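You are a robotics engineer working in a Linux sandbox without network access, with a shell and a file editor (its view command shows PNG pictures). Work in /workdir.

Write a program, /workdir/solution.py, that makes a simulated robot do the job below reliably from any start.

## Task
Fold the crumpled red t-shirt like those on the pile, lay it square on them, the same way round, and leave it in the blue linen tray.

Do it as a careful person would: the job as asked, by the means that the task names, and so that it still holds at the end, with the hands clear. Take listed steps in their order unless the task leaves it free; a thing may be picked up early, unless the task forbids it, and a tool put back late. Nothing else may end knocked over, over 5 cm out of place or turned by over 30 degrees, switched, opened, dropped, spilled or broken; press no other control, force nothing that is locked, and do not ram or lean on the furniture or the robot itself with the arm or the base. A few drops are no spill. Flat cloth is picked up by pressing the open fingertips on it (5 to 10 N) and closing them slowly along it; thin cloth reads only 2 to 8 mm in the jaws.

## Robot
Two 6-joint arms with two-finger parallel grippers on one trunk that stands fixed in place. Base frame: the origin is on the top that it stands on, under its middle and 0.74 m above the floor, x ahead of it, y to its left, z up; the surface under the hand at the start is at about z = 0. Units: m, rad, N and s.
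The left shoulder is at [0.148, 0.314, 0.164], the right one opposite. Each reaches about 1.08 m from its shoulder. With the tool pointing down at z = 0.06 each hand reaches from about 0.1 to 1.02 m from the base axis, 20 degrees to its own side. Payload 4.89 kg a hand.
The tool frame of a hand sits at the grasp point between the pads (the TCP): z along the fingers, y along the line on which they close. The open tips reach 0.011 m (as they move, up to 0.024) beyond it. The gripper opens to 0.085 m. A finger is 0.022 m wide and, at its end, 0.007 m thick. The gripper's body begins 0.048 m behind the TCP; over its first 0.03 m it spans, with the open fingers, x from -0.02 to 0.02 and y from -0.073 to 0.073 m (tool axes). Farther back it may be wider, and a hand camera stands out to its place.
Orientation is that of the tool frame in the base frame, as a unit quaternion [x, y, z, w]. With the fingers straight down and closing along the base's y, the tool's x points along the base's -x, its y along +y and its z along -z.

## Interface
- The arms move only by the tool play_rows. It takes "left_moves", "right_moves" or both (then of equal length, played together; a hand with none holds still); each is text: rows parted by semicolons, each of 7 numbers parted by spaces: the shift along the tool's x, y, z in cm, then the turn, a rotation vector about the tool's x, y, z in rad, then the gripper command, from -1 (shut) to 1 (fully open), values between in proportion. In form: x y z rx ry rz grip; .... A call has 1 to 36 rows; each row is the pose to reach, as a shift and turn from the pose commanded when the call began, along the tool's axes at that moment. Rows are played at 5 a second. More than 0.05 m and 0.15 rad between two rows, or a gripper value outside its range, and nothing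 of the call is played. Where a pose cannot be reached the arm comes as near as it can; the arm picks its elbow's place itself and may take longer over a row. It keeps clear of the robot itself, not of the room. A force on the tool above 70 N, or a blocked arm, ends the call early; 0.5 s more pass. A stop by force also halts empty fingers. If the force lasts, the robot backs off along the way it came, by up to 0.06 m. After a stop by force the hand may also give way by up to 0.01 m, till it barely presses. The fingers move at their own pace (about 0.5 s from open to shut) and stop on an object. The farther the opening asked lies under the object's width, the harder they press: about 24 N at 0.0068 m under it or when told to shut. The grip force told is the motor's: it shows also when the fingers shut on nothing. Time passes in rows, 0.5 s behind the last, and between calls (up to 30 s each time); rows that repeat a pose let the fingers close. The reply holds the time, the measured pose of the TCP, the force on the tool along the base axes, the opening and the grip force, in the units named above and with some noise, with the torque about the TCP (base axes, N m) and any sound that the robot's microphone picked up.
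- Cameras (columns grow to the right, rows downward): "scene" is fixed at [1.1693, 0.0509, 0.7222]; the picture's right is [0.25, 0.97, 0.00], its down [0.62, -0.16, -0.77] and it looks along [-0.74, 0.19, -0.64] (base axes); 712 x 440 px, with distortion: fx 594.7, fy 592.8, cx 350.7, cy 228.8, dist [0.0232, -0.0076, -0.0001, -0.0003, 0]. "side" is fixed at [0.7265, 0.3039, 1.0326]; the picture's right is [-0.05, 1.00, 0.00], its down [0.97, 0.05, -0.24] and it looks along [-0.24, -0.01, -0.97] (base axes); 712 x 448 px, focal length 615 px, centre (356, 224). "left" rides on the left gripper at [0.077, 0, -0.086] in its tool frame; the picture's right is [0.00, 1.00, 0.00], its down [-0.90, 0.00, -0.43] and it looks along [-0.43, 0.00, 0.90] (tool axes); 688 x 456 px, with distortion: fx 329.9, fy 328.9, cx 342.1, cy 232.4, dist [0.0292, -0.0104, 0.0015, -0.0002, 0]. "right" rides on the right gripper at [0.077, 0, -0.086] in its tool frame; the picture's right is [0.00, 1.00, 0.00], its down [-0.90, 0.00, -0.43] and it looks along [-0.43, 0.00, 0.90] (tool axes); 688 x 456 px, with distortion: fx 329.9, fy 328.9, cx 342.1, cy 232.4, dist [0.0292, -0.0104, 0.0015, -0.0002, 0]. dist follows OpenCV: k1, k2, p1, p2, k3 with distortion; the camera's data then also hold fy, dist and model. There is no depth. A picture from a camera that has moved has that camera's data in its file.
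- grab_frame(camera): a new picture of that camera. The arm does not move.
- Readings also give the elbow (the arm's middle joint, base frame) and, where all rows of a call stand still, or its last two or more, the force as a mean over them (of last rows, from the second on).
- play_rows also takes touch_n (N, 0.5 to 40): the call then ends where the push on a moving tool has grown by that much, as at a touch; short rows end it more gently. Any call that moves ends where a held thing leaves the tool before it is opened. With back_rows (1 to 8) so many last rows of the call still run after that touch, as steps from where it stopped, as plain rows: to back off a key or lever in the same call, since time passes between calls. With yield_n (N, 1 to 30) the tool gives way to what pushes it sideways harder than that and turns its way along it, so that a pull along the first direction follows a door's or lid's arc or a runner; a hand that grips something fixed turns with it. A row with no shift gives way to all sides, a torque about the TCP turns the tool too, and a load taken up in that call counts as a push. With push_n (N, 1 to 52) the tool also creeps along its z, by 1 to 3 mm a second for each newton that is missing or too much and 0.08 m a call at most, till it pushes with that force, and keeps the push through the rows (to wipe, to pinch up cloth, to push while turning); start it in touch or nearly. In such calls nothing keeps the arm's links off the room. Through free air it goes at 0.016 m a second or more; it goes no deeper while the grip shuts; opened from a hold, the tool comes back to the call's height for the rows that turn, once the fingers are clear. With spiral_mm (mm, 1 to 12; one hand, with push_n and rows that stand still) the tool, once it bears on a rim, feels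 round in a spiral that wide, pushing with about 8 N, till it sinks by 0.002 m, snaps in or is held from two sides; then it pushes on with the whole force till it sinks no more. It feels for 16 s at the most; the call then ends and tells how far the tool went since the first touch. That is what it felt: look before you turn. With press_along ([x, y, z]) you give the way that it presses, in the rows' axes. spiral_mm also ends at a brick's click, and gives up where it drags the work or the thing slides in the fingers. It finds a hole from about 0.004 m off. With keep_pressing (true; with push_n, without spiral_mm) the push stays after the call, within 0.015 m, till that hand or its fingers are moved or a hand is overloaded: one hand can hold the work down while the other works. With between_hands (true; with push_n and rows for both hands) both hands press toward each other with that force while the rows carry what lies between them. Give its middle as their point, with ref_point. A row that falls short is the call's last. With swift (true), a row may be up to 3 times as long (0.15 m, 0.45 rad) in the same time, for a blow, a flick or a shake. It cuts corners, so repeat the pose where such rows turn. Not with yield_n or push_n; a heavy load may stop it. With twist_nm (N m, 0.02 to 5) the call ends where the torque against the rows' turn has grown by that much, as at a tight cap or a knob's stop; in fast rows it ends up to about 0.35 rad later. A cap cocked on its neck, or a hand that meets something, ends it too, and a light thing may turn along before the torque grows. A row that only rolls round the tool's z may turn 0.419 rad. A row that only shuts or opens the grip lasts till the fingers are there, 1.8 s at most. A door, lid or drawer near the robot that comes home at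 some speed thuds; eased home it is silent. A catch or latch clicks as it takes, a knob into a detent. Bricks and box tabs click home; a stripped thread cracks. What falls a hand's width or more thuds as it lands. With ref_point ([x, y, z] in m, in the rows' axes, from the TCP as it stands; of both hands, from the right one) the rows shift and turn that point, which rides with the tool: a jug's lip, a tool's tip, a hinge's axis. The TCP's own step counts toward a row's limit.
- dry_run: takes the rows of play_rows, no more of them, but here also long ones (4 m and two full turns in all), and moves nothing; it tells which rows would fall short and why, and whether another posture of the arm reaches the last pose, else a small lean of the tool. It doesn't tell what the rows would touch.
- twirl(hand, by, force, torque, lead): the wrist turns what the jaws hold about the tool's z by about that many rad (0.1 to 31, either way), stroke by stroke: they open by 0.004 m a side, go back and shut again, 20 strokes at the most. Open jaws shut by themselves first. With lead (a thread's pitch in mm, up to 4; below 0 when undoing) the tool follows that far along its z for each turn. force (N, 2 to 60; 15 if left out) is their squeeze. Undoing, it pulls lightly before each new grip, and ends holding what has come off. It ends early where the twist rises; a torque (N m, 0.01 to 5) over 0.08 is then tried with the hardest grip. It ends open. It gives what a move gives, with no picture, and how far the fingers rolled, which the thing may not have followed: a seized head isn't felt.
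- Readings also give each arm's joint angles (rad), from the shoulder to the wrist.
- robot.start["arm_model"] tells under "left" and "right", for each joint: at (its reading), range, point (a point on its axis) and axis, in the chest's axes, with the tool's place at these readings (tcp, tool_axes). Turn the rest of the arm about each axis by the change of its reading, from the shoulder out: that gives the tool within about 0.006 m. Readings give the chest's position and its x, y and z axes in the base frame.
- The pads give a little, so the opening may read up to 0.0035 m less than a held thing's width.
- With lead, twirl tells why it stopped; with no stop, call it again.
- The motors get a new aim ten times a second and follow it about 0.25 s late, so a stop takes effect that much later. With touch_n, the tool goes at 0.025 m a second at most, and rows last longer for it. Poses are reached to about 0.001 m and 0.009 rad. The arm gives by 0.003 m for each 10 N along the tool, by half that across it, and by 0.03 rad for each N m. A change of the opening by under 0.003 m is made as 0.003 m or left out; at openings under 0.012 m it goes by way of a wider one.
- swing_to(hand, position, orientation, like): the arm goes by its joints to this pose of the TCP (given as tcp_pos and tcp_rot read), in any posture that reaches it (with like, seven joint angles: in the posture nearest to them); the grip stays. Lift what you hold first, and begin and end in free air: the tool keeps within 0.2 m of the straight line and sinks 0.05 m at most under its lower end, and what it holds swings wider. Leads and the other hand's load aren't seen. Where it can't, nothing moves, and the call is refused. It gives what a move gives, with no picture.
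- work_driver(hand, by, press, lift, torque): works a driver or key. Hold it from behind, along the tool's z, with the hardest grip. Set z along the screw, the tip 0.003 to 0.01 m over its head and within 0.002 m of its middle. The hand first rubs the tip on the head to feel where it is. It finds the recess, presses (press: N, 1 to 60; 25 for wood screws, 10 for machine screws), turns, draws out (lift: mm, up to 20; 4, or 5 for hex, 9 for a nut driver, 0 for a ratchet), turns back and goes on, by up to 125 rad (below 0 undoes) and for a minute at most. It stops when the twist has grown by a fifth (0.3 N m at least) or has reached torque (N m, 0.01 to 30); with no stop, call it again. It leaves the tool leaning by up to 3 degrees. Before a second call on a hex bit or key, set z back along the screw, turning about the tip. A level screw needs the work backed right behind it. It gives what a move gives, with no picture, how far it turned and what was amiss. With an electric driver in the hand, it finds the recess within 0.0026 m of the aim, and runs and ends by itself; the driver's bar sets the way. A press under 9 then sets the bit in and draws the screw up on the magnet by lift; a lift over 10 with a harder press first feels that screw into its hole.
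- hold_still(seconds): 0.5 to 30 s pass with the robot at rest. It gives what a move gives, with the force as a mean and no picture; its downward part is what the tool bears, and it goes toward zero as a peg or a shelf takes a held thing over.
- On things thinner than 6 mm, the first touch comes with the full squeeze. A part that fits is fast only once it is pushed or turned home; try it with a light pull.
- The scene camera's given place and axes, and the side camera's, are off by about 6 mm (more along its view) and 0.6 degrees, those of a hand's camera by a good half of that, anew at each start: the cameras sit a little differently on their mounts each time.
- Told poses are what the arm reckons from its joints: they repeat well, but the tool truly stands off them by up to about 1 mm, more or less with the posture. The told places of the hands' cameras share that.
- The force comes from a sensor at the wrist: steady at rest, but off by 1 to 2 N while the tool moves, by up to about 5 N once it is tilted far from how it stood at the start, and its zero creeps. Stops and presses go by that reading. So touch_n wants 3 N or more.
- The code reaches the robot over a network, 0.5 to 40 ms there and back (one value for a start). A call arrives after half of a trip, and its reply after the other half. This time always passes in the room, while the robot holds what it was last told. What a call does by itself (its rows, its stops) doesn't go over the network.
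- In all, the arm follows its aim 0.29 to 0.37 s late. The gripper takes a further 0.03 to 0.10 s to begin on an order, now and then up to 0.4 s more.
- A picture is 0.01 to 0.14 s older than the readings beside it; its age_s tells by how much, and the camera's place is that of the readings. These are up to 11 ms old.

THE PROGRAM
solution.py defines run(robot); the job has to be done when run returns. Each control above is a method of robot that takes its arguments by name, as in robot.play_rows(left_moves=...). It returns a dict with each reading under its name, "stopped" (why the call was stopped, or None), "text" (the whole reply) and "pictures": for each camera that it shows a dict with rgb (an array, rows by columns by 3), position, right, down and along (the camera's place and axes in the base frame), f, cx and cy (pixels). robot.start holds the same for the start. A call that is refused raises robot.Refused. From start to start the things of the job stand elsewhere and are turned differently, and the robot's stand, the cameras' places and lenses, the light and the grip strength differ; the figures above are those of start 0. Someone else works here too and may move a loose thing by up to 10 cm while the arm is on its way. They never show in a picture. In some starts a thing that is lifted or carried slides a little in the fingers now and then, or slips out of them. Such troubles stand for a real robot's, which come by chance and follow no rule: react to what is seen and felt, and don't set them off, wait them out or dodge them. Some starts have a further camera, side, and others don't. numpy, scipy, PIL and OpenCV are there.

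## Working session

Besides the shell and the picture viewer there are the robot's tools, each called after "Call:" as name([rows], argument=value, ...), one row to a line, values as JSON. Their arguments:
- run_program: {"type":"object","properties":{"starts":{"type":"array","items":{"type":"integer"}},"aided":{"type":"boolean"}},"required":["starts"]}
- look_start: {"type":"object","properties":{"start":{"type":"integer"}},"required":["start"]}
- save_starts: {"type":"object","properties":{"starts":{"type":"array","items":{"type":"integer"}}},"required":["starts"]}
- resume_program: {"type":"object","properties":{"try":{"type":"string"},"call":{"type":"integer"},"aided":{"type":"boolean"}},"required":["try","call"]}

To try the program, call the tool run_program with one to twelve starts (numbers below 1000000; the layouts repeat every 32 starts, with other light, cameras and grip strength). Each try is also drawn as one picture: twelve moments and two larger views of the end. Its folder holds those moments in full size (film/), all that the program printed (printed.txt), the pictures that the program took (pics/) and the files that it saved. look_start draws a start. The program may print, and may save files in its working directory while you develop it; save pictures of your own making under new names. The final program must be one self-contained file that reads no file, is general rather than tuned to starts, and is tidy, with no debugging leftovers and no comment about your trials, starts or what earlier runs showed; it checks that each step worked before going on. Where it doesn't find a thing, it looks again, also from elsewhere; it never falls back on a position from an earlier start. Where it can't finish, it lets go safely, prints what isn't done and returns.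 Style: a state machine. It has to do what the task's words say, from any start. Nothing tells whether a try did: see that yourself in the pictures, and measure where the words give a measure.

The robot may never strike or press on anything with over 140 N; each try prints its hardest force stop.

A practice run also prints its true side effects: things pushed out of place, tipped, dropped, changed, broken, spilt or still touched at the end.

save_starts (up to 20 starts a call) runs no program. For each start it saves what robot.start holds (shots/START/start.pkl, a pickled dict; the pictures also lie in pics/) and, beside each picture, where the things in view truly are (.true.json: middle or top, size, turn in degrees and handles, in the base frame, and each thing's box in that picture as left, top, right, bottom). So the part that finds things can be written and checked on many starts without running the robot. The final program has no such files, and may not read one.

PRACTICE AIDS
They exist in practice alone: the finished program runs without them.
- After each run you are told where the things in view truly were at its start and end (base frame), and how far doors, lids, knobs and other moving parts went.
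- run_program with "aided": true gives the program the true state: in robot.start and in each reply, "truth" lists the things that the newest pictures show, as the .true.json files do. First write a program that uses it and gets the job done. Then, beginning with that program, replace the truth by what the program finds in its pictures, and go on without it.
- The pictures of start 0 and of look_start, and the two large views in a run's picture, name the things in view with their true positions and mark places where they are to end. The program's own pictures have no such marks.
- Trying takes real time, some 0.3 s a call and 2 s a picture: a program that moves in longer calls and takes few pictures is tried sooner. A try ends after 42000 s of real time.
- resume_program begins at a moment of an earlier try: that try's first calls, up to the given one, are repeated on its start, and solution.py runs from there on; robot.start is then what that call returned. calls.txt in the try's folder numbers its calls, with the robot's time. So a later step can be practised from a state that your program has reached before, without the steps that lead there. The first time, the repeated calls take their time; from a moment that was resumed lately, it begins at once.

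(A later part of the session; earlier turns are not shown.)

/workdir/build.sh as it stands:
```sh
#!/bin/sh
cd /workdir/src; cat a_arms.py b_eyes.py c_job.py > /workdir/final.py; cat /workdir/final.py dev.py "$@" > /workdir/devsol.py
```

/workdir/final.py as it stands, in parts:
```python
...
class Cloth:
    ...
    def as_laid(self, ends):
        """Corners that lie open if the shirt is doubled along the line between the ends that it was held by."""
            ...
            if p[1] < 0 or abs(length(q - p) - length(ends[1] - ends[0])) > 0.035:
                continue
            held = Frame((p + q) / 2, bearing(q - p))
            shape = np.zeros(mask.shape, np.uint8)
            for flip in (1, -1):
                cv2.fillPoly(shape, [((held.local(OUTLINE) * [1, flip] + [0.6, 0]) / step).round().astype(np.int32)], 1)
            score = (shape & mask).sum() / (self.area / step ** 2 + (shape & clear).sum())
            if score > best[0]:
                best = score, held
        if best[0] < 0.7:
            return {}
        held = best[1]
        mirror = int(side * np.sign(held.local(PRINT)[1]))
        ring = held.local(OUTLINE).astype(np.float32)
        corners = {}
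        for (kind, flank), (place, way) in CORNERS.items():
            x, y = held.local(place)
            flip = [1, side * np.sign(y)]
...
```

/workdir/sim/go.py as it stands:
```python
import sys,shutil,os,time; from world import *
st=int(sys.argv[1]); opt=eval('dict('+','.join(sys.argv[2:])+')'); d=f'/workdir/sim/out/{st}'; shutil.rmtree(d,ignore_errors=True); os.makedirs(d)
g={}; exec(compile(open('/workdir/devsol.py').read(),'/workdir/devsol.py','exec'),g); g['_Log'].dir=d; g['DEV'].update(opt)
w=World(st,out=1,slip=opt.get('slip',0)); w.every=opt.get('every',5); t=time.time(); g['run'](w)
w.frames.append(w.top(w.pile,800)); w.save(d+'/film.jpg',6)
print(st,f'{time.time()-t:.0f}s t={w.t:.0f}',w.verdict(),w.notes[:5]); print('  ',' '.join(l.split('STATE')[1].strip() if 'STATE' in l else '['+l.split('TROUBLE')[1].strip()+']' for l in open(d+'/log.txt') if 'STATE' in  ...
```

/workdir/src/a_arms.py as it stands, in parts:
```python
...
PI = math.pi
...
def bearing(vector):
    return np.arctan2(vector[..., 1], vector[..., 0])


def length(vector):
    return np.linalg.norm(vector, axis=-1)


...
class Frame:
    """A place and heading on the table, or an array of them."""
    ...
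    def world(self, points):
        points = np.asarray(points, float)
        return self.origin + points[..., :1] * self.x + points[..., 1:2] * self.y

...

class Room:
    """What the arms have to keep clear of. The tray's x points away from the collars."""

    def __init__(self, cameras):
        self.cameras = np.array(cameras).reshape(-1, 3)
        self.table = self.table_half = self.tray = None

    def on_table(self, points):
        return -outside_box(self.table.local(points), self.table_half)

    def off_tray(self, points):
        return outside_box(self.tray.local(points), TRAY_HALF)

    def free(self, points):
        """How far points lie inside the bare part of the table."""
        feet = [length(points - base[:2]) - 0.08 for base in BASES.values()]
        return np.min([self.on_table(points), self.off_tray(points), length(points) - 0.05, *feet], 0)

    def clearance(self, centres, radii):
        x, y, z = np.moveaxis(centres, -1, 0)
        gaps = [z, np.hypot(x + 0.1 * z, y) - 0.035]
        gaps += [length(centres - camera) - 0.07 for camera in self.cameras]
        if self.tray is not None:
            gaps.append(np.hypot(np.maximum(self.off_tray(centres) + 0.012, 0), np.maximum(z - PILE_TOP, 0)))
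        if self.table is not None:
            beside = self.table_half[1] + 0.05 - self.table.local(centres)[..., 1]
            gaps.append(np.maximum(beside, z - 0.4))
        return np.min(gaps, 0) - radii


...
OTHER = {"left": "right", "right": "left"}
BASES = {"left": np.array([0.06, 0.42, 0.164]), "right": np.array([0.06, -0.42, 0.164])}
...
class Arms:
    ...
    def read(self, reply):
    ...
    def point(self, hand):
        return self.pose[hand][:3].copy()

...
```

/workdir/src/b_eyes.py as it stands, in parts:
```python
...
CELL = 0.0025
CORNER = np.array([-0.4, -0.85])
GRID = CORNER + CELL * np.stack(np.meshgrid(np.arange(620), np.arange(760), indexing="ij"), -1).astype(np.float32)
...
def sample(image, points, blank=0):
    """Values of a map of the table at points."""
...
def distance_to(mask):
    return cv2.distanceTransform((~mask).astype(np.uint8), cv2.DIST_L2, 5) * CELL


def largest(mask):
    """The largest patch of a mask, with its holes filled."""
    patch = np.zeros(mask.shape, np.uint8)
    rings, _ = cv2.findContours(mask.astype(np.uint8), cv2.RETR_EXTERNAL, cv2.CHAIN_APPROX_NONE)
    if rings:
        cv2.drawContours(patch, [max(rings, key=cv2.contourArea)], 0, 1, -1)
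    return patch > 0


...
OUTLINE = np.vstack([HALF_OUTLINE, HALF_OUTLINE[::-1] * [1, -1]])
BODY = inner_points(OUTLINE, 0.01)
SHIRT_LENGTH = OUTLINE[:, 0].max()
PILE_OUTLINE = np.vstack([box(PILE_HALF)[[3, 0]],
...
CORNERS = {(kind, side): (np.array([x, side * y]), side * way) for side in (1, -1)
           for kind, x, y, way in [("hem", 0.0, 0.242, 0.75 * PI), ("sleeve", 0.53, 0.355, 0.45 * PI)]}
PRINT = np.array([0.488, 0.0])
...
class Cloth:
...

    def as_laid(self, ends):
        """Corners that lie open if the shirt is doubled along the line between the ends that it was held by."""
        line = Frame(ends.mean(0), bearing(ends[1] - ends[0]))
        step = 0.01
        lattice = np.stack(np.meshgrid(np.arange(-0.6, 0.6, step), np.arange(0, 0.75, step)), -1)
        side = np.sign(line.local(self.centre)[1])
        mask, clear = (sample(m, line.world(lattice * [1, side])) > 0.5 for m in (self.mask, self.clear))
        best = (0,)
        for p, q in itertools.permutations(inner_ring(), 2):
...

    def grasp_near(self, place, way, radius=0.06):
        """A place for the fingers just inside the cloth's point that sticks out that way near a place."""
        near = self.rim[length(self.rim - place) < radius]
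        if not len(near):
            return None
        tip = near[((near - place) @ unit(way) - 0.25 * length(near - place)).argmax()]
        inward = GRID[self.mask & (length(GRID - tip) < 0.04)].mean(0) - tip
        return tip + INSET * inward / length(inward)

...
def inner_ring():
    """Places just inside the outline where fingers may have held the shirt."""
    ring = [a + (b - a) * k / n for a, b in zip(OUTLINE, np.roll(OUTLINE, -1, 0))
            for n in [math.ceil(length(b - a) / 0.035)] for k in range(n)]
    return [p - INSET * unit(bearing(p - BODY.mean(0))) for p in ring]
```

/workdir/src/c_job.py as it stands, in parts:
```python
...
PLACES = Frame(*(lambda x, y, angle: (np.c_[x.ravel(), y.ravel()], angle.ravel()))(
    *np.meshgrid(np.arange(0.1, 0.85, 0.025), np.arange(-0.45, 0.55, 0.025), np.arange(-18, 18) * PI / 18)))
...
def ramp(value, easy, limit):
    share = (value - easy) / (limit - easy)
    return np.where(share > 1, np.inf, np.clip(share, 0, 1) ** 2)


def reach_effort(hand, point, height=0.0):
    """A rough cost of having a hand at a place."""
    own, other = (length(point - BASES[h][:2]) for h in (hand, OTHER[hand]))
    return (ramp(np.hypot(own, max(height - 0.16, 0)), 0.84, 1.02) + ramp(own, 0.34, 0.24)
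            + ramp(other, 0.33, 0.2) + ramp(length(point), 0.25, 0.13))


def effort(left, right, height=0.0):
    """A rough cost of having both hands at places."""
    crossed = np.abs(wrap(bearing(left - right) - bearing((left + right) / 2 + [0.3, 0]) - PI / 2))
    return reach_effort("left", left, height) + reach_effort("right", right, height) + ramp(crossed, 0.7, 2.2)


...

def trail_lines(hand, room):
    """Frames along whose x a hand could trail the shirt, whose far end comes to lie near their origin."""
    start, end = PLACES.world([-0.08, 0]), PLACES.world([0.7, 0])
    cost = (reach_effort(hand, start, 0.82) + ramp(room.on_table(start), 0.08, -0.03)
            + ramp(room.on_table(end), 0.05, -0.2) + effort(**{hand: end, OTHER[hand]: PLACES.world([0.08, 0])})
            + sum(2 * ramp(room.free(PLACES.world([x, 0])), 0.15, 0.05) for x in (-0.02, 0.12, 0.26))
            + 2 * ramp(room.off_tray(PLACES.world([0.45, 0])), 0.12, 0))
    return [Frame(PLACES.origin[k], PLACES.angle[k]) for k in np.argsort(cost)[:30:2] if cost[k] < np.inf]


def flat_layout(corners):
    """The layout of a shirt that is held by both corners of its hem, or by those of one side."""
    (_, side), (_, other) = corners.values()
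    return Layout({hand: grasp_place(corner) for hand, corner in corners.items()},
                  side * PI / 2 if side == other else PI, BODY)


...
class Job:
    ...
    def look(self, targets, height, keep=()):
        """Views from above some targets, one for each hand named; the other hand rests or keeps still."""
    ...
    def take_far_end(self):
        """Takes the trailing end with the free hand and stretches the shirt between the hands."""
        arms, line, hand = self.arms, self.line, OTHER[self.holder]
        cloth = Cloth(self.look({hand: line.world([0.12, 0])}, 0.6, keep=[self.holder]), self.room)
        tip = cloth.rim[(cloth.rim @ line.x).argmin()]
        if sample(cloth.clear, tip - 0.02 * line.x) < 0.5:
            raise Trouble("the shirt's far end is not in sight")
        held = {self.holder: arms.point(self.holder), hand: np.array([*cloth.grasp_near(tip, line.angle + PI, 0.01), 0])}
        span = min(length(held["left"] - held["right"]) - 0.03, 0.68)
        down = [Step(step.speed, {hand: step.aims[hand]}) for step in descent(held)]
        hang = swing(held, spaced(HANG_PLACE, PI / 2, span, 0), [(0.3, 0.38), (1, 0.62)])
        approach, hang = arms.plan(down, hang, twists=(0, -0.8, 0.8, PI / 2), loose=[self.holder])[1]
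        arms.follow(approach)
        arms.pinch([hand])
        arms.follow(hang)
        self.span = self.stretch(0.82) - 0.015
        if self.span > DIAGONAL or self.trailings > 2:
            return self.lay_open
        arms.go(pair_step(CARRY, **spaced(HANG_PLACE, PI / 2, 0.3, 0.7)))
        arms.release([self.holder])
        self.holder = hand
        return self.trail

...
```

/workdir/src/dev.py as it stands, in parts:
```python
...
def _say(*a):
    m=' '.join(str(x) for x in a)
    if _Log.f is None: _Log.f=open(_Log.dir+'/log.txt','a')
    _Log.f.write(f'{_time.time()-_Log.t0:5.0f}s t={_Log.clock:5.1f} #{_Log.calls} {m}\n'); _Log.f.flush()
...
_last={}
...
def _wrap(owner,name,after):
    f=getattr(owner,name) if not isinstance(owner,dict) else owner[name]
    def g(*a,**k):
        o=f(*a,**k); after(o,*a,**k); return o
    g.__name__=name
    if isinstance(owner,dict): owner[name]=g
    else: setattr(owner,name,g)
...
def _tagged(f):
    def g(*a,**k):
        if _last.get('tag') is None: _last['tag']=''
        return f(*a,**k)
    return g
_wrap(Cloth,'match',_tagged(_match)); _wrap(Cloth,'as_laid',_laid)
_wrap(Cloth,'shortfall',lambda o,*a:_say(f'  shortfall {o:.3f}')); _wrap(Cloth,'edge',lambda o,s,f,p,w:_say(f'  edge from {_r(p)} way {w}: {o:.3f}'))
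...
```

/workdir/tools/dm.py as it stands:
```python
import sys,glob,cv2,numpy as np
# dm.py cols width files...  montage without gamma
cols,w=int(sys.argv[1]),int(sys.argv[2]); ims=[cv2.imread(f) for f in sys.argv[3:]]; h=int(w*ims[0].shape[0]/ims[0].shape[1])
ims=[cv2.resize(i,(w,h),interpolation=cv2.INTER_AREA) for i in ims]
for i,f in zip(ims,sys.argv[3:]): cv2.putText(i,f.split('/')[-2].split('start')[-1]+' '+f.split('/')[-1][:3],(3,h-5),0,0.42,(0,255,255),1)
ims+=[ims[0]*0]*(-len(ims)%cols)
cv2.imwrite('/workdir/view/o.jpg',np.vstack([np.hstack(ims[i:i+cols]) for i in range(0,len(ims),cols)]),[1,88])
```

View /workdir/view/o.jpg

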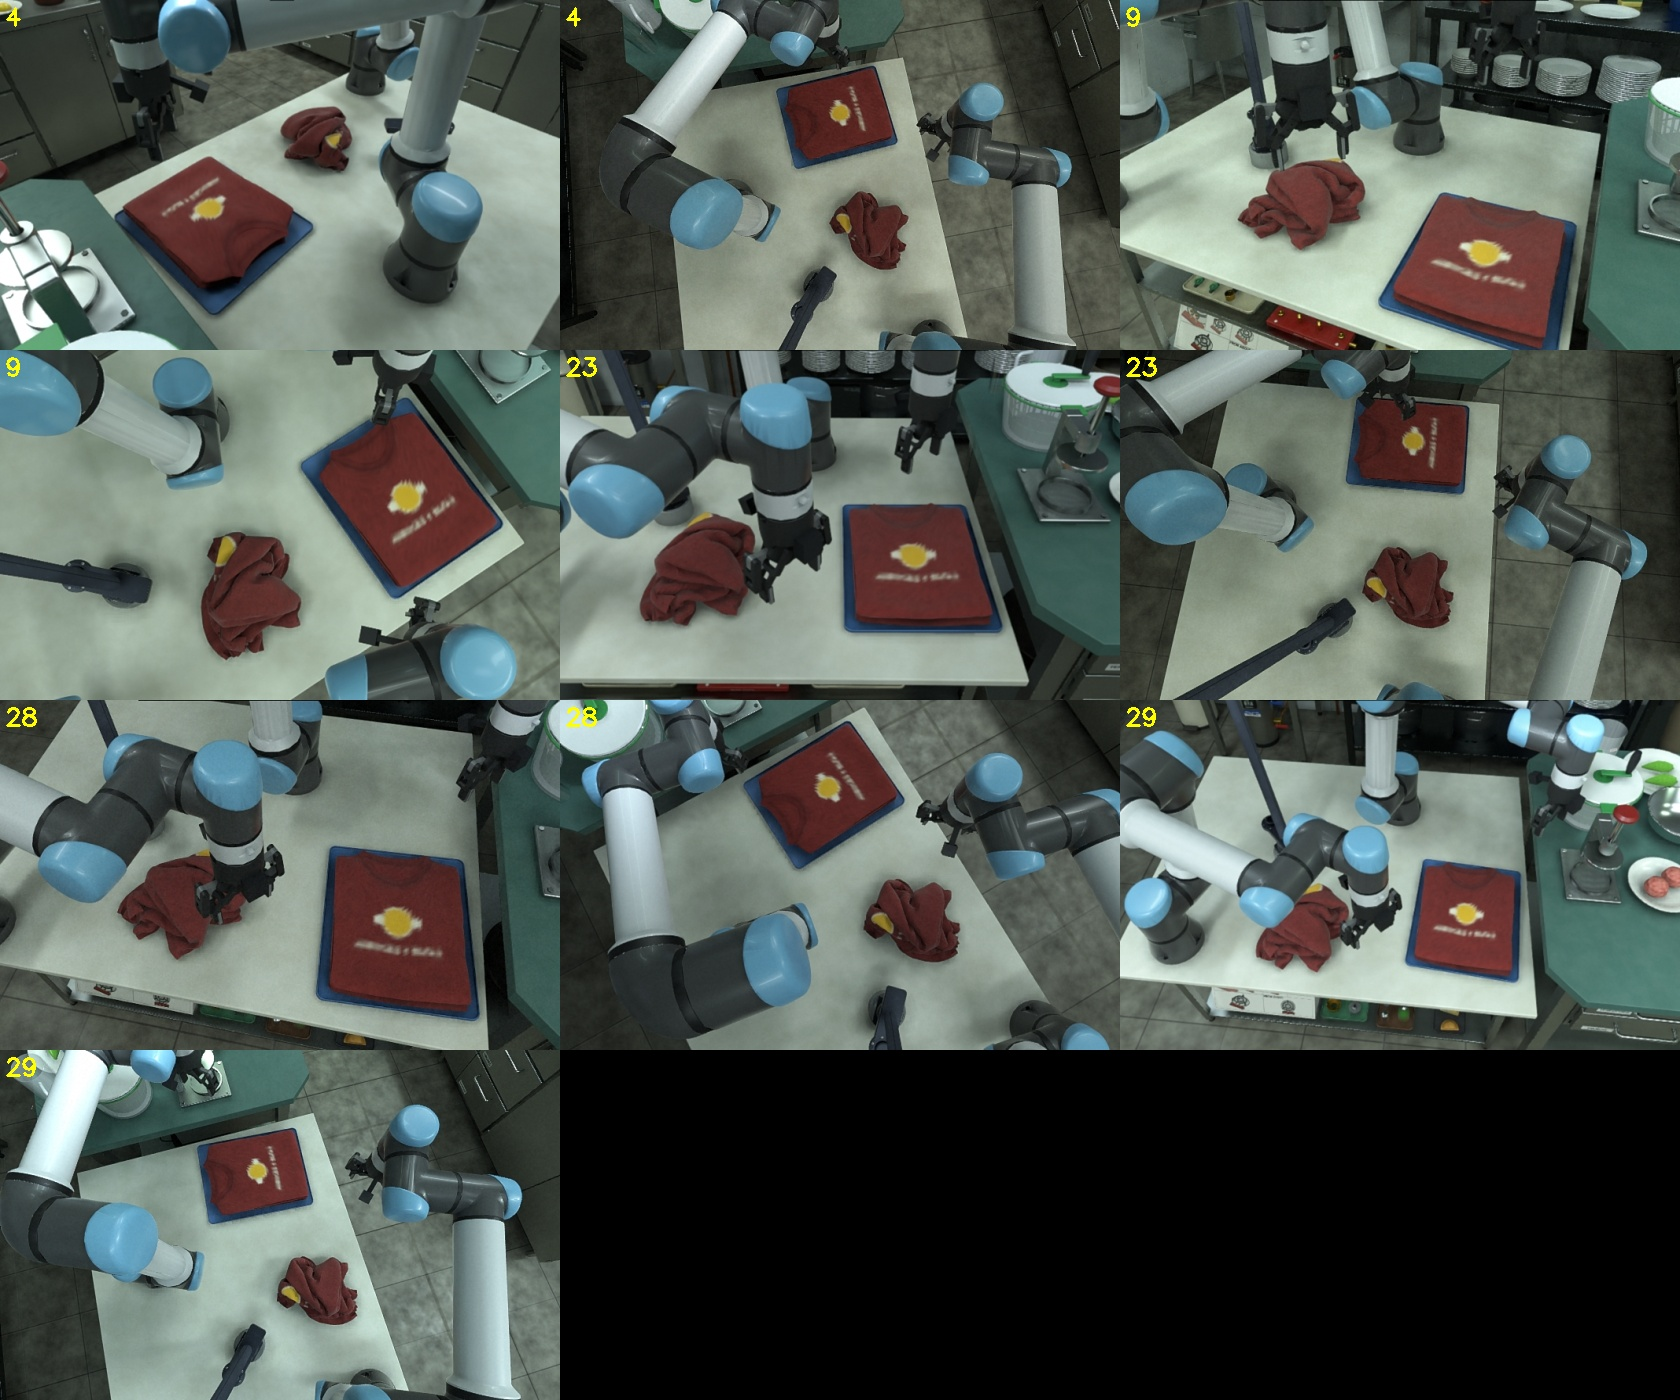

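```bash
cd /workdir; python3 - <<'E'
import re
p='src/c_job.py'; s=open(p).read()
a=s.index('def trail_lines'); b=s.index('def flat_layout')
s=s[:a]+'''def trail_lines(hand, room):
    """Frames along whose x a hand could trail the shirt, whose far end comes to lie a little past their origin."""
    start, end = PLACES.world([-0.08, 0]), PLACES.world([0.7, 0])
    cost = reach_effort(hand, start, 0.82) + ramp(room.on_table(start), 0.08, -0.03) + ramp(-end[:, 0], -0.35, -0.15)
    cost += ramp(room.on_table(end), 0.05, -0.25) + 2 * ramp(room.off_tray(PLACES.world([0.45, 0])), 0.12, 0)
    for x in (0.02, 0.3):
        cost += effort(**{hand: end, OTHER[hand]: PLACES.world([x, 0])}) / 2
    for x in (-0.02, 0.14, 0.3):
        cost += 2 * ramp(room.free(PLACES.world([x, 0])), 0.15, 0.04)
    for x in (0.4, 0.55, 0.7):
        cost += ramp(off_robot(PLACES.world([x, 0])), 0.22, 0.1)
    return [Frame(PLACES.origin[k], PLACES.angle[k]) for k in np.argsort(cost)[:30:2] if cost[k] < np.inf]


'''+s[b:]
s=s.replace('''self.look({hand: line.world([0.12, 0])}, 0.6, keep=[self.holder])''','''self.look({hand: line.world([0.16, 0])}, 0.6, keep=[self.holder])''')
open(p,'w').write(s)
p='src/a_arms.py'; s=open(p).read()
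s=s.replace('''        feet = [length(points - base[:2]) - 0.08 for base in BASES.values()]
        return np.min([self.on_table(points), self.off_tray(points), length(points) - 0.05, *feet], 0)
''','''        return np.min([self.on_table(points), self.off_tray(points), off_robot(points)], 0)
''')
s=s.replace('''class Room:
''','''def off_robot(points):
    """How far points on the table are from the feet of the robot's mast and arms."""
    return np.min([length(points) - 0.05] + [length(points - base[:2]) - 0.08 for base in BASES.values()], 0)


class Room:
''')
open(p,'w').write(s)
E
./build.sh; cd sim; (python3 go.py 22 states=20 > /tmp/o22 2>&1 &  python3 go.py 0 states=20 >/tmp/o0 2>&1; wait); cat /tmp/o22 /tmp/o0
```

```text
22 69s t=130 (np.False_, 'tray 0.000 edges(near far right left) [ 19.  -14.9  70.4 -32.5] fill 0.26 neck [-0.068 -0.403  0.002] up True top 0.040') [(32.1, 'unreach left [0.47 0.14 0.79] -0.025 q1=0.59 q2=0.38 q3=0.04 s5=0.84 q6=2.05 r=0.44')]
   survey make_room assess pull_out trail take_far_end trail take_far_end lay_open assess pull_out trail take_far_end lay_open assess pull_out trail take_far_end lay_open assess
0 70s t=146 (np.False_, 'tray 0.000 edges(near far right left) [ 10.9  -7.6  62.7 -46. ] fill 0.14 neck [-0.252 -0.443  0.022] up False top 0.326') [(30.9, 'unreach left [0.47 0.15 0.79] -0.001 q1=0.43 q2=0.32 q3=0.04 s5=0.97 q6=1.93 r=0.38'), (52.1, 'unreach right [ 0.47 -0.15  0.79] -0.001 q1=0.43 q2=0.32 q3=0.04 s5=0.97 q6=-1.21 r=0.38'), (72.1, 'HIT mast left -0.006'), (108.8, 'unreach left [0.47 0.15 0.79] -0.001 q1=0.43 q2=0.32 q3=0.04 s5=0.97 q6=1.93 r=0.38'), (128.5, 'HIT mast left -0.015')]
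   survey make_room assess pull_out trail take_far_end trail take_far_end trail take_far_end lay_open assess pull_out trail take_far_end trail take_far_end lay_open assess pull_out
```

```bash
cd /workdir; cut -c1-170 sim/out/22/log.txt | head -75; python3 tools/dm.py 3 500 sim/out/22/d0[3-9]*.jpg sim/out/22/d1*.jpg
```

```text
    0s t=  0.0 #0 STATE survey
    2s t=  1.7 #1   play  | [0.45, 0.346, 0.619] F[0.2, -0.1, -0.7] g0.085 | [0.45, -0.246, 0.619] F[-0.2, -0.7, -0.4] g0.085
    3s t=  1.7 #3   tray (0.609,0.375,3.4) seen 0.96
    4s t=  3.4 #4   play  | [0.609, 0.432, 0.519] F[0.2, -0.5, 0.0] g0.085 | [0.406, -0.42, 0.445] F[0.2, 0.2, 0.1] g0.085
    4s t=  3.4 #5   tray (0.610,0.377,183.0) seen 1.00
    4s t=  3.4 #5   pile (0.610,0.377,3.0)
    4s t=  3.4 #5   table (0.380,-0.030,-0.4) [0.461, 0.591]
    5s t=  3.4 #5   cloth area 0.054 hidden 0.0000 up False at [0.663, -0.037]
    5s t=  3.4 #5 STATE make_room
    5s t=  3.4 #5 STATE assess
    7s t=  5.7 #6   play  | [0.625, 0.175, 0.579] F[0.5, -0.4, -0.2] g0.085 | [0.625, -0.249, 0.579] F[0.6, -0.2, 0.2] g0.085
    7s t=  5.7 #8   cloth area 0.055 hidden 0.0000 up False at [0.661, -0.042]
    7s t=  5.7 #8 STATE pull_out
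    8s t=  6.8 #9   play  | [0.661, 0.144, 0.399] F[-0.4, -0.4, -0.2] g0.085 | [0.661, -0.229, 0.399] F[-0.5, -0.4, -0.1] g0.085
    8s t=  6.8 #11   cloth area 0.058 hidden 0.0000 up False at [0.662, -0.046]
   11s t=  9.5 #12   play  | [0.537, 0.005, 0.025] F[0.3, -0.1, -0.1] g0.0425 | [0.4, -0.42, 0.446] F[-0.3, 0.3, 0.2] g0.085
   12s t= 10.8 #13   play push_n | [0.537, 0.005, 0.023] F[0.4, 0.2, -0.1] g0.003 | [0.4, -0.42, 0.446] F[-0.5, -0.5, 0.7] g0.085
   13s t= 12.3 #14   play  | [0.599, -0.02, 0.322] F[-0.3, 0.8, -1.1] g0.003 | [0.4, -0.42, 0.446] F[-0.4, 0.1, 1.0] g0.085
   13s t= 12.3 #14 STATE trail
   16s t= 18.4 #15   play  | [0.876, 0.254, 0.291] F[0.1, -0.9, -1.7] g0.003 | [0.4, -0.42, 0.446] F[0.4, -0.0, 0.8] g0.085
   16s t= 18.4 #15 STATE take_far_end
   17s t= 20.1 #16   play  | [0.876, 0.254, 0.291] F[-0.9, -0.2, -0.8] g0.003 | [0.414, -0.076, 0.499] F[-0.4, 0.2, -0.1] g0.085
   17s t= 20.1 #17   cloth area 0.038 hidden 0.0002 up False at [0.712, 0.133]
   18s t= 22.8 #18   play  | [0.876, 0.254, 0.291] F[0.6, -0.6, -0.8] g0.003 | [0.59, 0.056, 0.025] F[-0.2, 0.5, 0.1] g0.0425
   18s t= 24.1 #19   play push_n | [0.876, 0.254, 0.291] F[0.4, -0.2, -0.7] g0.003 | [0.59, 0.056, 0.023] F[-0.0, -0.2, -0.2] g0.003
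   20s t= 27.0 #20   play  | [0.474, 0.2, 0.64] F[-0.6, -0.5, -1.1] g0.003 | [0.473, -0.206, 0.641] F[0.1, 0.3, 0.3] g0.003
   21s t= 31.0 #21   play touch_n | [0.474, 0.286, 0.64] F[-0.2, -10.2, -1.7] g0.003 | [0.473, -0.292, 0.641] F[-0.4, 10.0, -0.6] g0.003 STOP touch
   22s t= 32.1 #22   play  | [0.468, 0.144, 0.717] F[-0.7, -0.2, -1.6] g0.003 | [0.468, -0.15, 0.718] F[-0.1, -0.0, -0.5] g0.003
   23s t= 33.6 #23   play  | [0.468, 0.144, 0.827] F[0.0, -0.1, 0.1] g0.0425 | [0.468, -0.15, 0.718] F[-0.8, -0.2, -1.8] g0.003
   23s t= 33.6 #23 STATE trail
   26s t= 39.3 #24   play  | [0.4, 0.42, 0.446] F[-0.4, -0.2, 1.1] g0.085 | [0.625, -0.581, 0.292] F[0.0, 0.3, 0.1] g0.003
   26s t= 39.3 #24 STATE take_far_end
   27s t= 41.0 #25   play  | [0.355, -0.057, 0.499] F[-0.1, 0.2, -0.2] g0.085 | [0.625, -0.581, 0.292] F[0.1, 0.1, -0.6] g0.003
   27s t= 41.0 #26   cloth area 0.055 hidden 0.0023 up False at [0.427, -0.227]
   29s t= 44.1 #27   play  | [0.381, -0.074, 0.025] F[0.8, -0.3, -0.3] g0.0425 | [0.625, -0.581, 0.292] F[0.6, 0.5, -1.0] g0.003
   30s t= 45.4 #28   play push_n | [0.381, -0.074, 0.023] F[-0.4, -0.2, -0.2] g0.003 | [0.625, -0.581, 0.292] F[-0.4, 0.1, -0.1] g0.003
   31s t= 48.3 #29   play  | [0.474, 0.297, 0.641] F[0.3, -0.4, -1.0] g0.003 | [0.474, -0.297, 0.641] F[0.5, 0.6, -1.2] g0.003
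   33s t= 52.5 #30   play touch_n | [0.474, 0.39, 0.641] F[-0.3, -8.5, -1.1] g0.003 | [0.474, -0.39, 0.641] F[-0.1, 9.0, -0.1] g0.003 STOP touch
   33s t= 52.5 #30 STATE lay_open
   36s t= 57.4 #31   play  | [0.345, 0.201, 0.03] F[0.1, -1.9, 0.2] g0.003 | [0.352, -0.551, 0.029] F[0.0, 1.1, -0.5] g0.003
   36s t= 58.9 #32   play  | [0.345, 0.201, 0.14] F[0.6, -0.0, -0.3] g0.0425 | [0.352, -0.551, 0.139] F[-0.1, -0.1, -0.2] g0.0425
   36s t= 58.9 #32 STATE assess
   37s t= 61.8 #33   play  | [0.55, 0.051, 0.579] F[-0.0, 0.2, 1.1] g0.085 | [0.55, -0.401, 0.579] F[-0.2, 0.8, 0.1] g0.085
   38s t= 61.8 #35   cloth area 0.213 hidden 0.0000 up False at [0.454, -0.176]
   38s t= 61.8 #35   match (0.904,-0.170,180.9) iou 0.622
   38s t= 61.8 #35   as_laid {}
   38s t= 61.8 #35 STATE pull_out
   39s t= 64.3 #36   play  | [0.416, 0.144, 0.025] F[-0.3, 0.2, 0.2] g0.0425 | [0.4, -0.42, 0.446] F[-0.3, -0.3, -0.1] g0.085
   40s t= 65.6 #37   play push_n | [0.416, 0.144, 0.023] F[0.0, -0.6, 0.3] g0.003 | [0.4, -0.42, 0.446] F[-0.2, 0.1, 0.1] g0.085
   40s t= 67.3 #38   play  | [0.435, -0.016, 0.322] F[-0.4, -1.0, -0.9] g0.003 | [0.4, -0.42, 0.446] F[-0.5, 0.1, 0.6] g0.085
   40s t= 67.3 #38 STATE trail
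   43s t= 73.3 #39   play  | [0.876, 0.254, 0.291] F[-0.3, -0.3, -0.9] g0.003 | [0.4, -0.42, 0.446] F[-0.3, 0.5, 0.3] g0.085
   43s t= 73.3 #39 STATE take_far_end
   44s t= 75.0 #40   play  | [0.876, 0.254, 0.291] F[-0.6, -0.3, -1.7] g0.003 | [0.414, -0.076, 0.499] F[0.1, 0.7, -0.1] g0.085
   44s t= 75.0 #41   cloth area 0.085 hidden 0.0002 up False at [0.634, 0.073]
   46s t= 77.7 #42   play  | [0.876, 0.254, 0.291] F[-0.0, -0.3, -0.8] g0.003 | [0.41, -0.004, 0.025] F[-0.0, -0.1, -0.3] g0.0425
   46s t= 79.0 #43   play push_n | [0.876, 0.254, 0.291] F[-0.6, 0.3, -1.0] g0.003 | [0.41, -0.004, 0.023] F[0.5, 0.2, 0.3] g0.003
   47s t= 81.9 #44   play  | [0.474, 0.278, 0.64] F[0.2, -0.5, -0.9] g0.003 | [0.474, -0.285, 0.641] F[-0.4, 0.3, -0.2] g0.003
   48s t= 86.1 #45   play touch_n | [0.474, 0.372, 0.64] F[-0.4, -8.9, -0.7] g0.003 | [0.474, -0.378, 0.641] F[-0.3, 8.7, -0.6] g0.003 STOP touch
   48s t= 86.1 #45 STATE lay_open
   51s t= 91.0 #46   play  | [0.265, 0.175, 0.029] F[-0.1, -1.2, -0.7] g0.003 | [0.386, -0.546, 0.03] F[-0.2, 1.6, 0.5] g0.003
   51s t= 92.5 #47   play  | [0.265, 0.175, 0.139] F[-0.3, 0.5, 0.5] g0.0425 | [0.386, -0.546, 0.14] F[0.6, -0.0, -0.3] g0.0425
   51s t= 92.5 #47 STATE assess
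   52s t= 95.4 #48   play  | [0.525, 0.076, 0.579] F[0.5, -0.1, 0.6] g0.085 | [0.525, -0.376, 0.579] F[0.1, -0.4, 0.4] g0.085
   53s t= 95.4 #50   cloth area 0.149 hidden 0.0000 up False at [0.405, -0.133]
   53s t= 95.4 #50   as_laid {}
   53s t= 95.4 #50 STATE pull_out
   54s t= 98.1 #51   play  | [0.34, -0.475, 0.023] F[0.8, 0.3, 0.5] g0.0425 | [0.406, -0.42, 0.445] F[0.1, 0.3, -0.0] g0.085
   55s t= 99.4 #52   play push_n | [0.34, -0.476, 0.021] F[-0.2, 0.4, -0.5] g0.003 | [0.406, -0.42, 0.445] F[-0.2, 0.1, -0.5] g0.085
   56s t=101.1 #53   play  | [0.367, -0.3, 0.32] F[0.0, -0.1, -1.0] g0.003 | [0.406, -0.42, 0.445] F[0.0, 0.3, -0.3] g0.085
   56s t=101.1 #53 STATE trail
   59s t=107.1 #54   play  | [0.876, 0.254, 0.291] F[0.2, -0.4, -0.5] g0.003 | [0.406, -0.42, 0.445] F[0.5, 0.2, -0.0] g0.085
   59s t=107.1 #54 STATE take_far_end
   59s t=108.8 #55   play  | [0.876, 0.254, 0.291] F[-1.0, 0.7, -0.3] g0.003 | [0.414, -0.076, 0.499] F[0.7, 0.6, 0.3] g0.085
   60s t=108.8 #56   cloth area 0.087 hidden 0.0002 up False at [0.63, 0.081]
```

View /workdir/view/o.jpg

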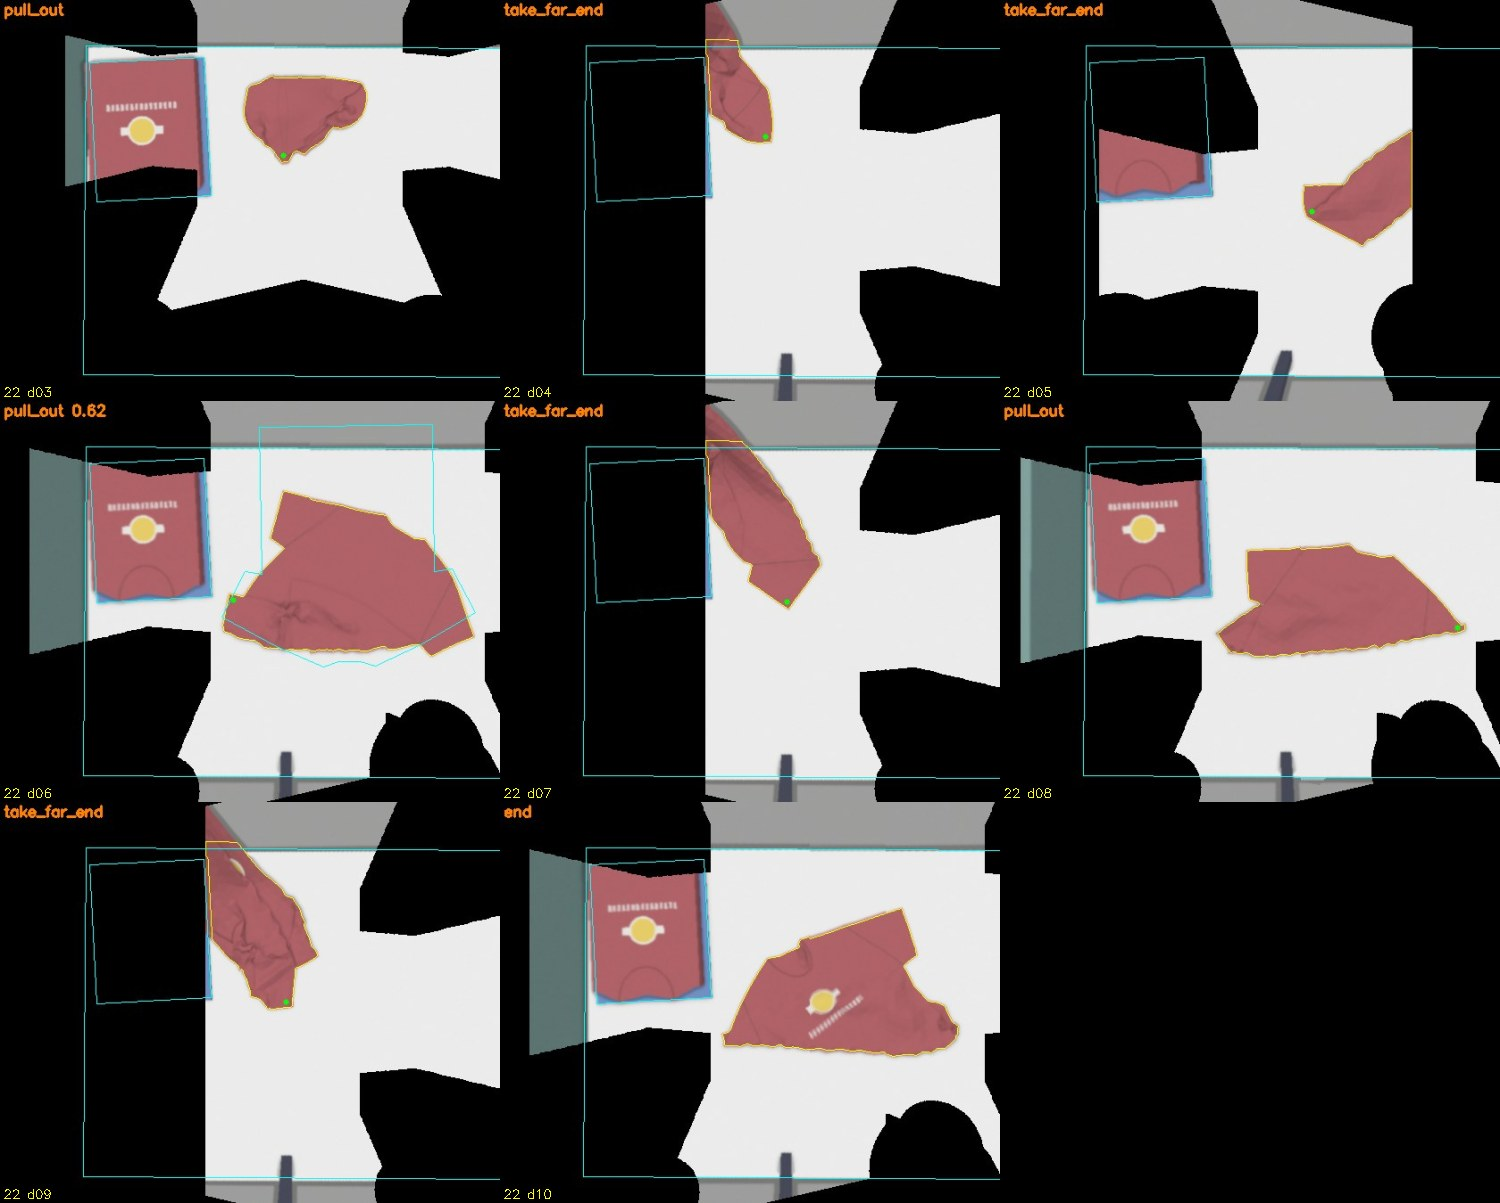

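```bash
cd /workdir; cat > /tmp/t.py <<'E'
import pickle,sys,glob,numpy as np,cv2
g={}; exec(open('/workdir/final.py').read().replace('        if best[0] < 0.7:','        print(best[0]); cv2.imwrite("/workdir/view/o.png",cv2.resize(np.dstack([mask,clear,keep])*np.uint8(255),None,fx=5,fy=5))\n        if best[0] < 0.7:').replace('best = score, held','best = score, held; keep=shape'),g)
S=pickle.load(open('/workdir/sim/out/22/s035_pull_out.pkl','rb')); c=g['Cloth'].__new__(g['Cloth']); c.__dict__.update(S['cloth'])
L=pickle.load(open('/workdir/sim/out/22/s032_assess.pkl','rb'))['job']['laid']; print(L)
print(c.as_laid(L))
E
python3 /tmp/t.py
```

```text
[[ 0.3453      0.2013    ]
 [ 0.34519657 -0.55130047]]
0.6635290638937487
{}
```

View /workdir/view/o.png

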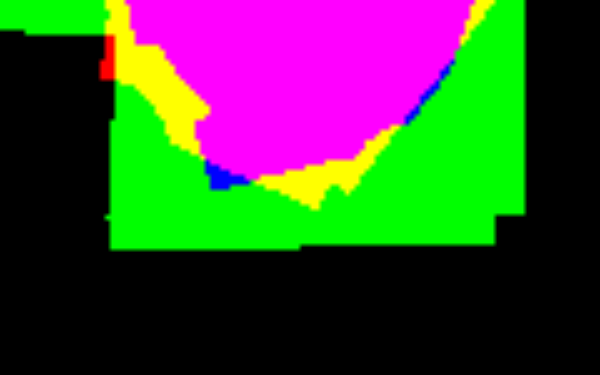

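```bash
cd /workdir; python3 - <<'E'
p='src/b_eyes.py'; s=open(p).read()
a=s.index('    def as_laid'); b=s.index('    def grasp_near')
s=s[:a]+'''    def doubled(self, ends):
        """Fits a shirt that is doubled along a line near the ends that it was held by.

        Returns the intersection over union and that line's frame, on the flat shirt and on the table.
        """
        line = Frame(ends.mean(0), bearing(ends[1] - ends[0]))
        line = Frame(line.origin, line.angle + PI * (line.local(self.centre)[1] < 0))
        points = GRID[::5, ::5][(self.mask | self.clear & (distance_to(self.mask) < 0.2))[::5, ::5]]
        mask = sample(self.mask, points) > 0.5

        def frames(held, change):
            return (Frame(held.world([0, change[0]]), held.angle + change[1]),
                    Frame(line.world(change[2:4]), line.angle + change[4]))

        def misfit(change, held):
            held, fold = frames(held, change)
            local = fold.local(points)
            depth = np.maximum(*(sample(INSIDE, held.world(local * [1, flip]), -1) for flip in (1, -1)))
            cover = np.clip(0.5 + np.minimum(depth, local[:, 1]) / 0.03, 0, 1)
            return 3 * np.sum((change * [1, 0.3, 1, 0.5, 0.3]) ** 2) - cover[mask].sum() / (mask.sum() + cover[~mask].sum())

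        start, span = np.array([0, 0, 0, -0.03, 0]), length(ends[1] - ends[0])
        holds = [Frame((p + q) / 2, bearing(q - p)) for p, q in itertools.permutations(inner_ring(), 2)
                 if p[1] > 0 and abs(length(q - p) - span) < 0.035]
        simplex = start + np.diag([0.03, 0.08, 0.03, 0.03, 0.08, 0])[:, :5]
        fits = [(minimize(misfit, start, (held,), "Nelder-Mead", options=dict(initial_simplex=simplex, maxfev=150)), held)
                for held in sorted(holds, key=lambda held: misfit(start, held))[:8]]
        if not fits:
            return 0, None, None
        best, held = min(fits, key=lambda pair: pair[0].fun)
        return (-best.fun, *frames(held, best.x))

    def as_laid(self, ends):
        """The corners that lie open on a shirt that was laid down doubled, with the ways that they point."""
        likeness, held, fold = self.doubled(ends)
        if likeness < 0.78:
            return {}
        mirror = int(np.sign(held.local(PRINT)[1]))
        corners = {}
        for (kind, side), (place, way) in CORNERS.items():
            x, y = held.local(place)
            if abs(y) < 0.07 or sample(INSIDE, held.world([x, -y]), -1) < -0.01:
                corners[kind, side * mirror] = fold.world([x, abs(y)]), fold.angle + np.sign(y) * (way - held.angle)
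        return corners

'''+s[b:]
s=s.replace('''SHIRT_LENGTH =''','''INSIDE = signed_distance(OUTLINE)
SHIRT_LENGTH =''')
s=s.replace('''def largest(mask):''','''def signed_distance(outline):
    """A map of how far inside an outline each place is."""
    mask = np.zeros(GRID.shape[:2], np.uint8)
    cv2.fillPoly(mask, [((outline - CORNER) / CELL)[:, ::-1].round().astype(np.int32)], 1)
    return distance_to(mask == 0) - distance_to(mask > 0)


def largest(mask):''')
open(p,'w').write(s)
p='src/dev.py'; s=open(p).read()
s=s.replace("_wrap(Cloth,'match',","""def _dbl(o,s,ends):
    _say(f'  doubled iou {o[0]:.3f}')
    if o[1] is not None: _last['tag']+=f' d{o[0]:.2f}'; q=o[1].local(np.vstack([np.linspace(a,b,8) for a,b in zip(OUTLINE,np.roll(OUTLINE,-1,0))])); q[:,1]=abs(q[:,1]); _last['lines']=[o[2].world(q)]
_wrap(Cloth,'doubled',_tagged(_dbl)); _wrap(Cloth,'match',""")
open(p,'w').write(s)
E
./build.sh; cd sim; (python3 go.py 22 states=20 > /tmp/o22 2>&1 &  python3 go.py 0 states=20 >/tmp/o0 2>&1; wait); cat /tmp/o22 /tmp/o0; cd ..; grep -h -A1 doubled sim/out/{22,0}/log.txt | cut -c1-200;  python3 tools/dm.py 4 420 sim/out/22/d0[5-9]*.jpg sim/out/22/d1*.jpg sim/out/0/d0[4-9]*.jpg sim/out/0/d1*.jpg
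```

```text
22 63s t=127 (np.False_, 'tray 0.000 edges(near far right left) [ 18.8 -14.9  70.4 -32.6] fill 0.26 neck [-0.068 -0.405  0.003] up True top 0.039') [(32.1, 'unreach left [0.47 0.14 0.79] -0.025 q1=0.59 q2=0.38 q3=0.04 s5=0.84 q6=2.05 r=0.44')]
   survey make_room assess pull_out trail take_far_end trail take_far_end lay_open assess spread pull_out trail take_far_end lay_open assess pull_out trail take_far_end lay_open
0 67s t=146 (np.False_, 'tray 0.000 edges(near far right left) [ 10.9  -7.6  62.7 -46. ] fill 0.14 neck [-0.252 -0.443  0.022] up False top 0.326') [(30.9, 'unreach left [0.47 0.15 0.79] -0.001 q1=0.43 q2=0.32 q3=0.04 s5=0.97 q6=1.93 r=0.38'), (52.1, 'unreach right [ 0.47 -0.15  0.79] -0.001 q1=0.43 q2=0.32 q3=0.04 s5=0.97 q6=-1.21 r=0.38'), (72.1, 'HIT mast left -0.006'), (108.8, 'unreach left [0.47 0.15 0.79] -0.001 q1=0.43 q2=0.32 q3=0.04 s5=0.97 q6=1.93 r=0.38'), (128.5, 'HIT mast left -0.015')]
   survey make_room assess pull_out trail take_far_end trail take_far_end trail take_far_end lay_open assess pull_out trail take_far_end trail take_far_end lay_open assess pull_out
   35s t= 61.8 #35   doubled iou 0.886
   35s t= 61.8 #35   as_laid {('hem', 1): [0.326, 0.251], ('sleeve', 1): [0.712, 0.009], ('sleeve', -1): [0.301, -0.547]}
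--
   49s t= 95.4 #50   doubled iou 0.719
   49s t= 95.4 #50   as_laid {}
--
   41s t= 83.0 #44   doubled iou 0.712
   41s t= 83.0 #44   as_laid {}
--
   65s t=139.4 #68   doubled iou 0.657
   65s t=139.4 #68   as_laid {}[ WARN:0@0.013] global loadsave.cpp:275 findDecoder imread_('sim/out/22/d1*.jpg'): can't open/read file: check file path/integrity
Traceback (most recent call last):
  File "/workdir/tools/dm.py", line 4, in <module>
    ims=[cv2.resize(i,(w,h),interpolation=cv2.INTER_AREA) for i in ims]
         ~~~~~~~~~~^^^^^^^^^^^^^^^^^^^^^^^^^^^^^^^^^^^^^^
cv2.error: OpenCV(4.12.0) /io/opencv/modules/imgproc/src/resize.cpp:4208: error: (-215:Assertion failed) !ssize.empty() in function 'resize'
```

View /workdir/view/o.jpg

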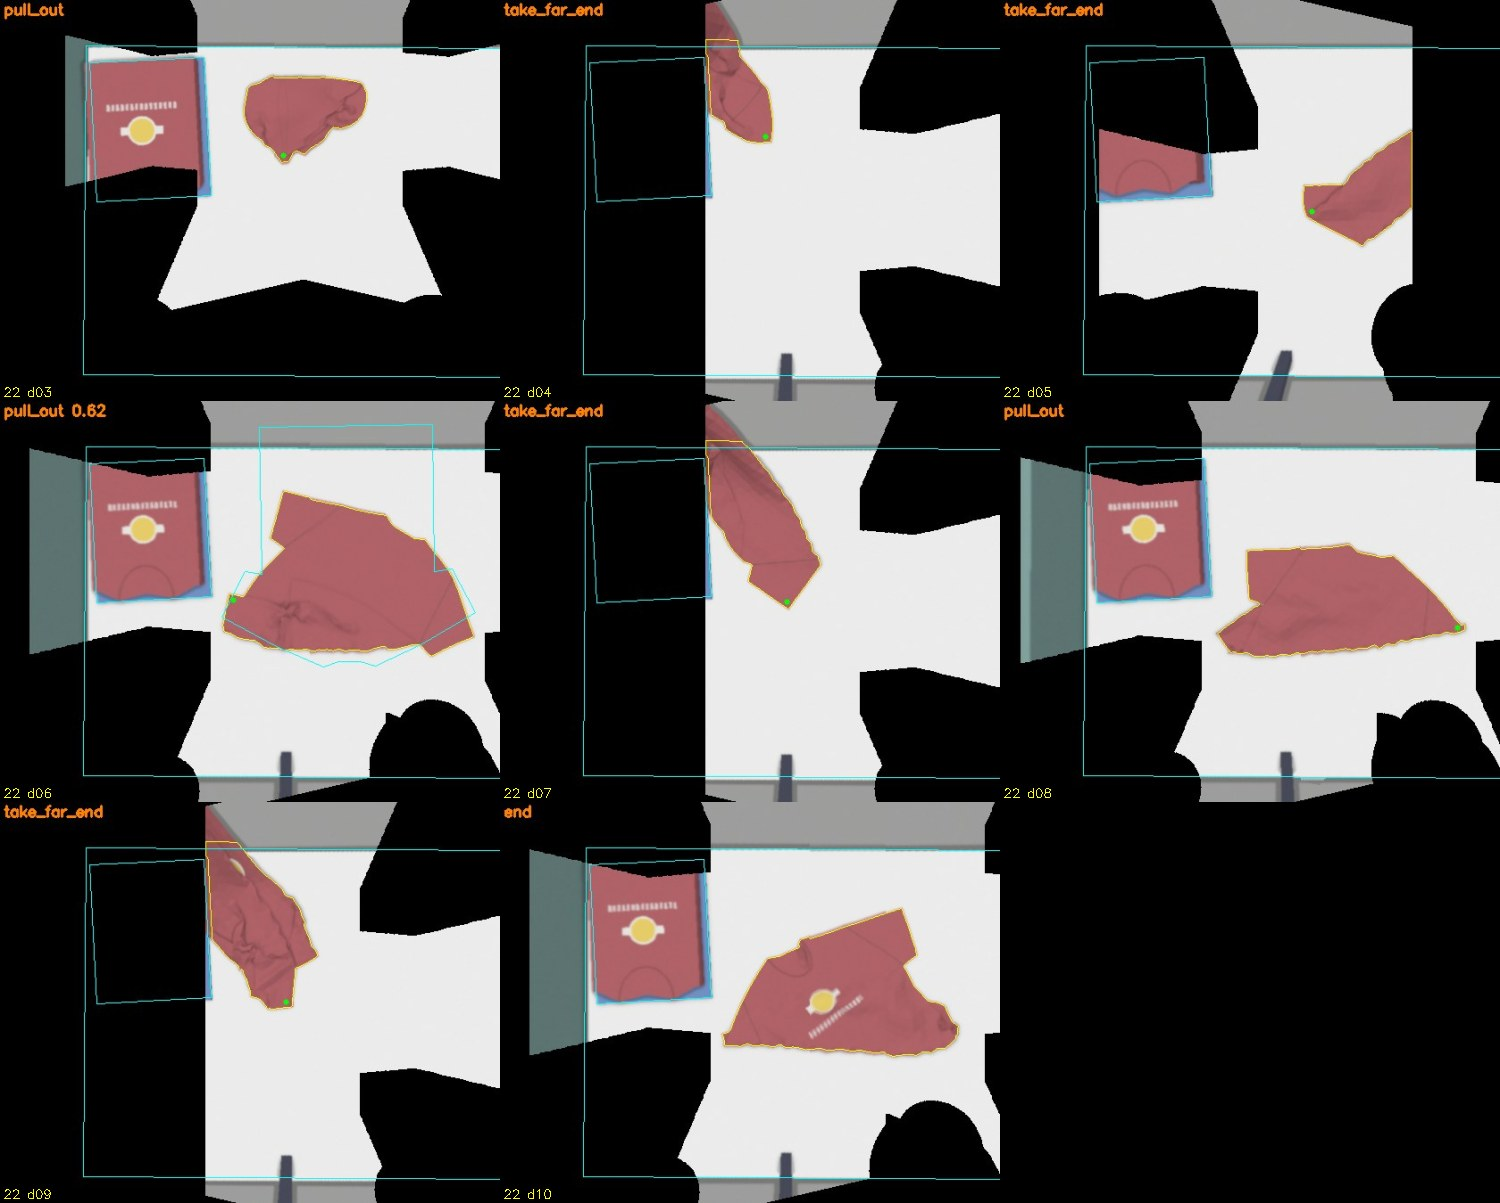

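```bash
cd /workdir; sed -i 's/^cols,w=/import os; sys.argv=sys.argv[:3]+[f for f in sys.argv[3:] if os.path.exists(f)]\ncols,w=/' tools/dm.py;  python3 tools/dm.py 4 380 sim/out/22/d0[68]*.jpg sim/out/0/d0[3-9]*.jpg sim/out/0/d1*.jpg; grep -B1 STOP sim/out/0/log.txt | grep STOP | cut -c1-150
```

```text
   16s t= 29.8 #21   play touch_n | [0.474, 0.279, 0.641] F[0.2, -13.2, -1.4] g0.003 | [0.473, -0.279, 0.641] F[-0.3, 12.7, 0.0] g0.003 STOP touch
   25s t= 50.8 #30   play touch_n | [0.474, 0.34, 0.641] F[0.2, -6.7, -1.5] g0.003 | [0.474, -0.34, 0.641] F[-0.1, 7.1, -1.2] g0.003 STOP touch
   36s t= 72.1 #39   play touch_n | [0.474, 0.351, 0.641] F[0.4, -10.2, -0.4] g0.003 | [0.473, -0.351, 0.641] F[-0.1, 9.9, -0.8] g0.003 STOP touch
   49s t=107.5 #54   play touch_n | [0.474, 0.357, 0.641] F[1.0, -9.1, -1.4] g0.003 | [0.474, -0.357, 0.641] F[-0.2, 10.2, -0.6] g0.003 STOP touch
   59s t=128.5 #63   play touch_n | [0.473, 0.36, 0.641] F[0.3, -8.3, -0.6] g0.003 | [0.474, -0.36, 0.641] F[0.1, 8.7, -0.6] g0.003 STOP touch
```

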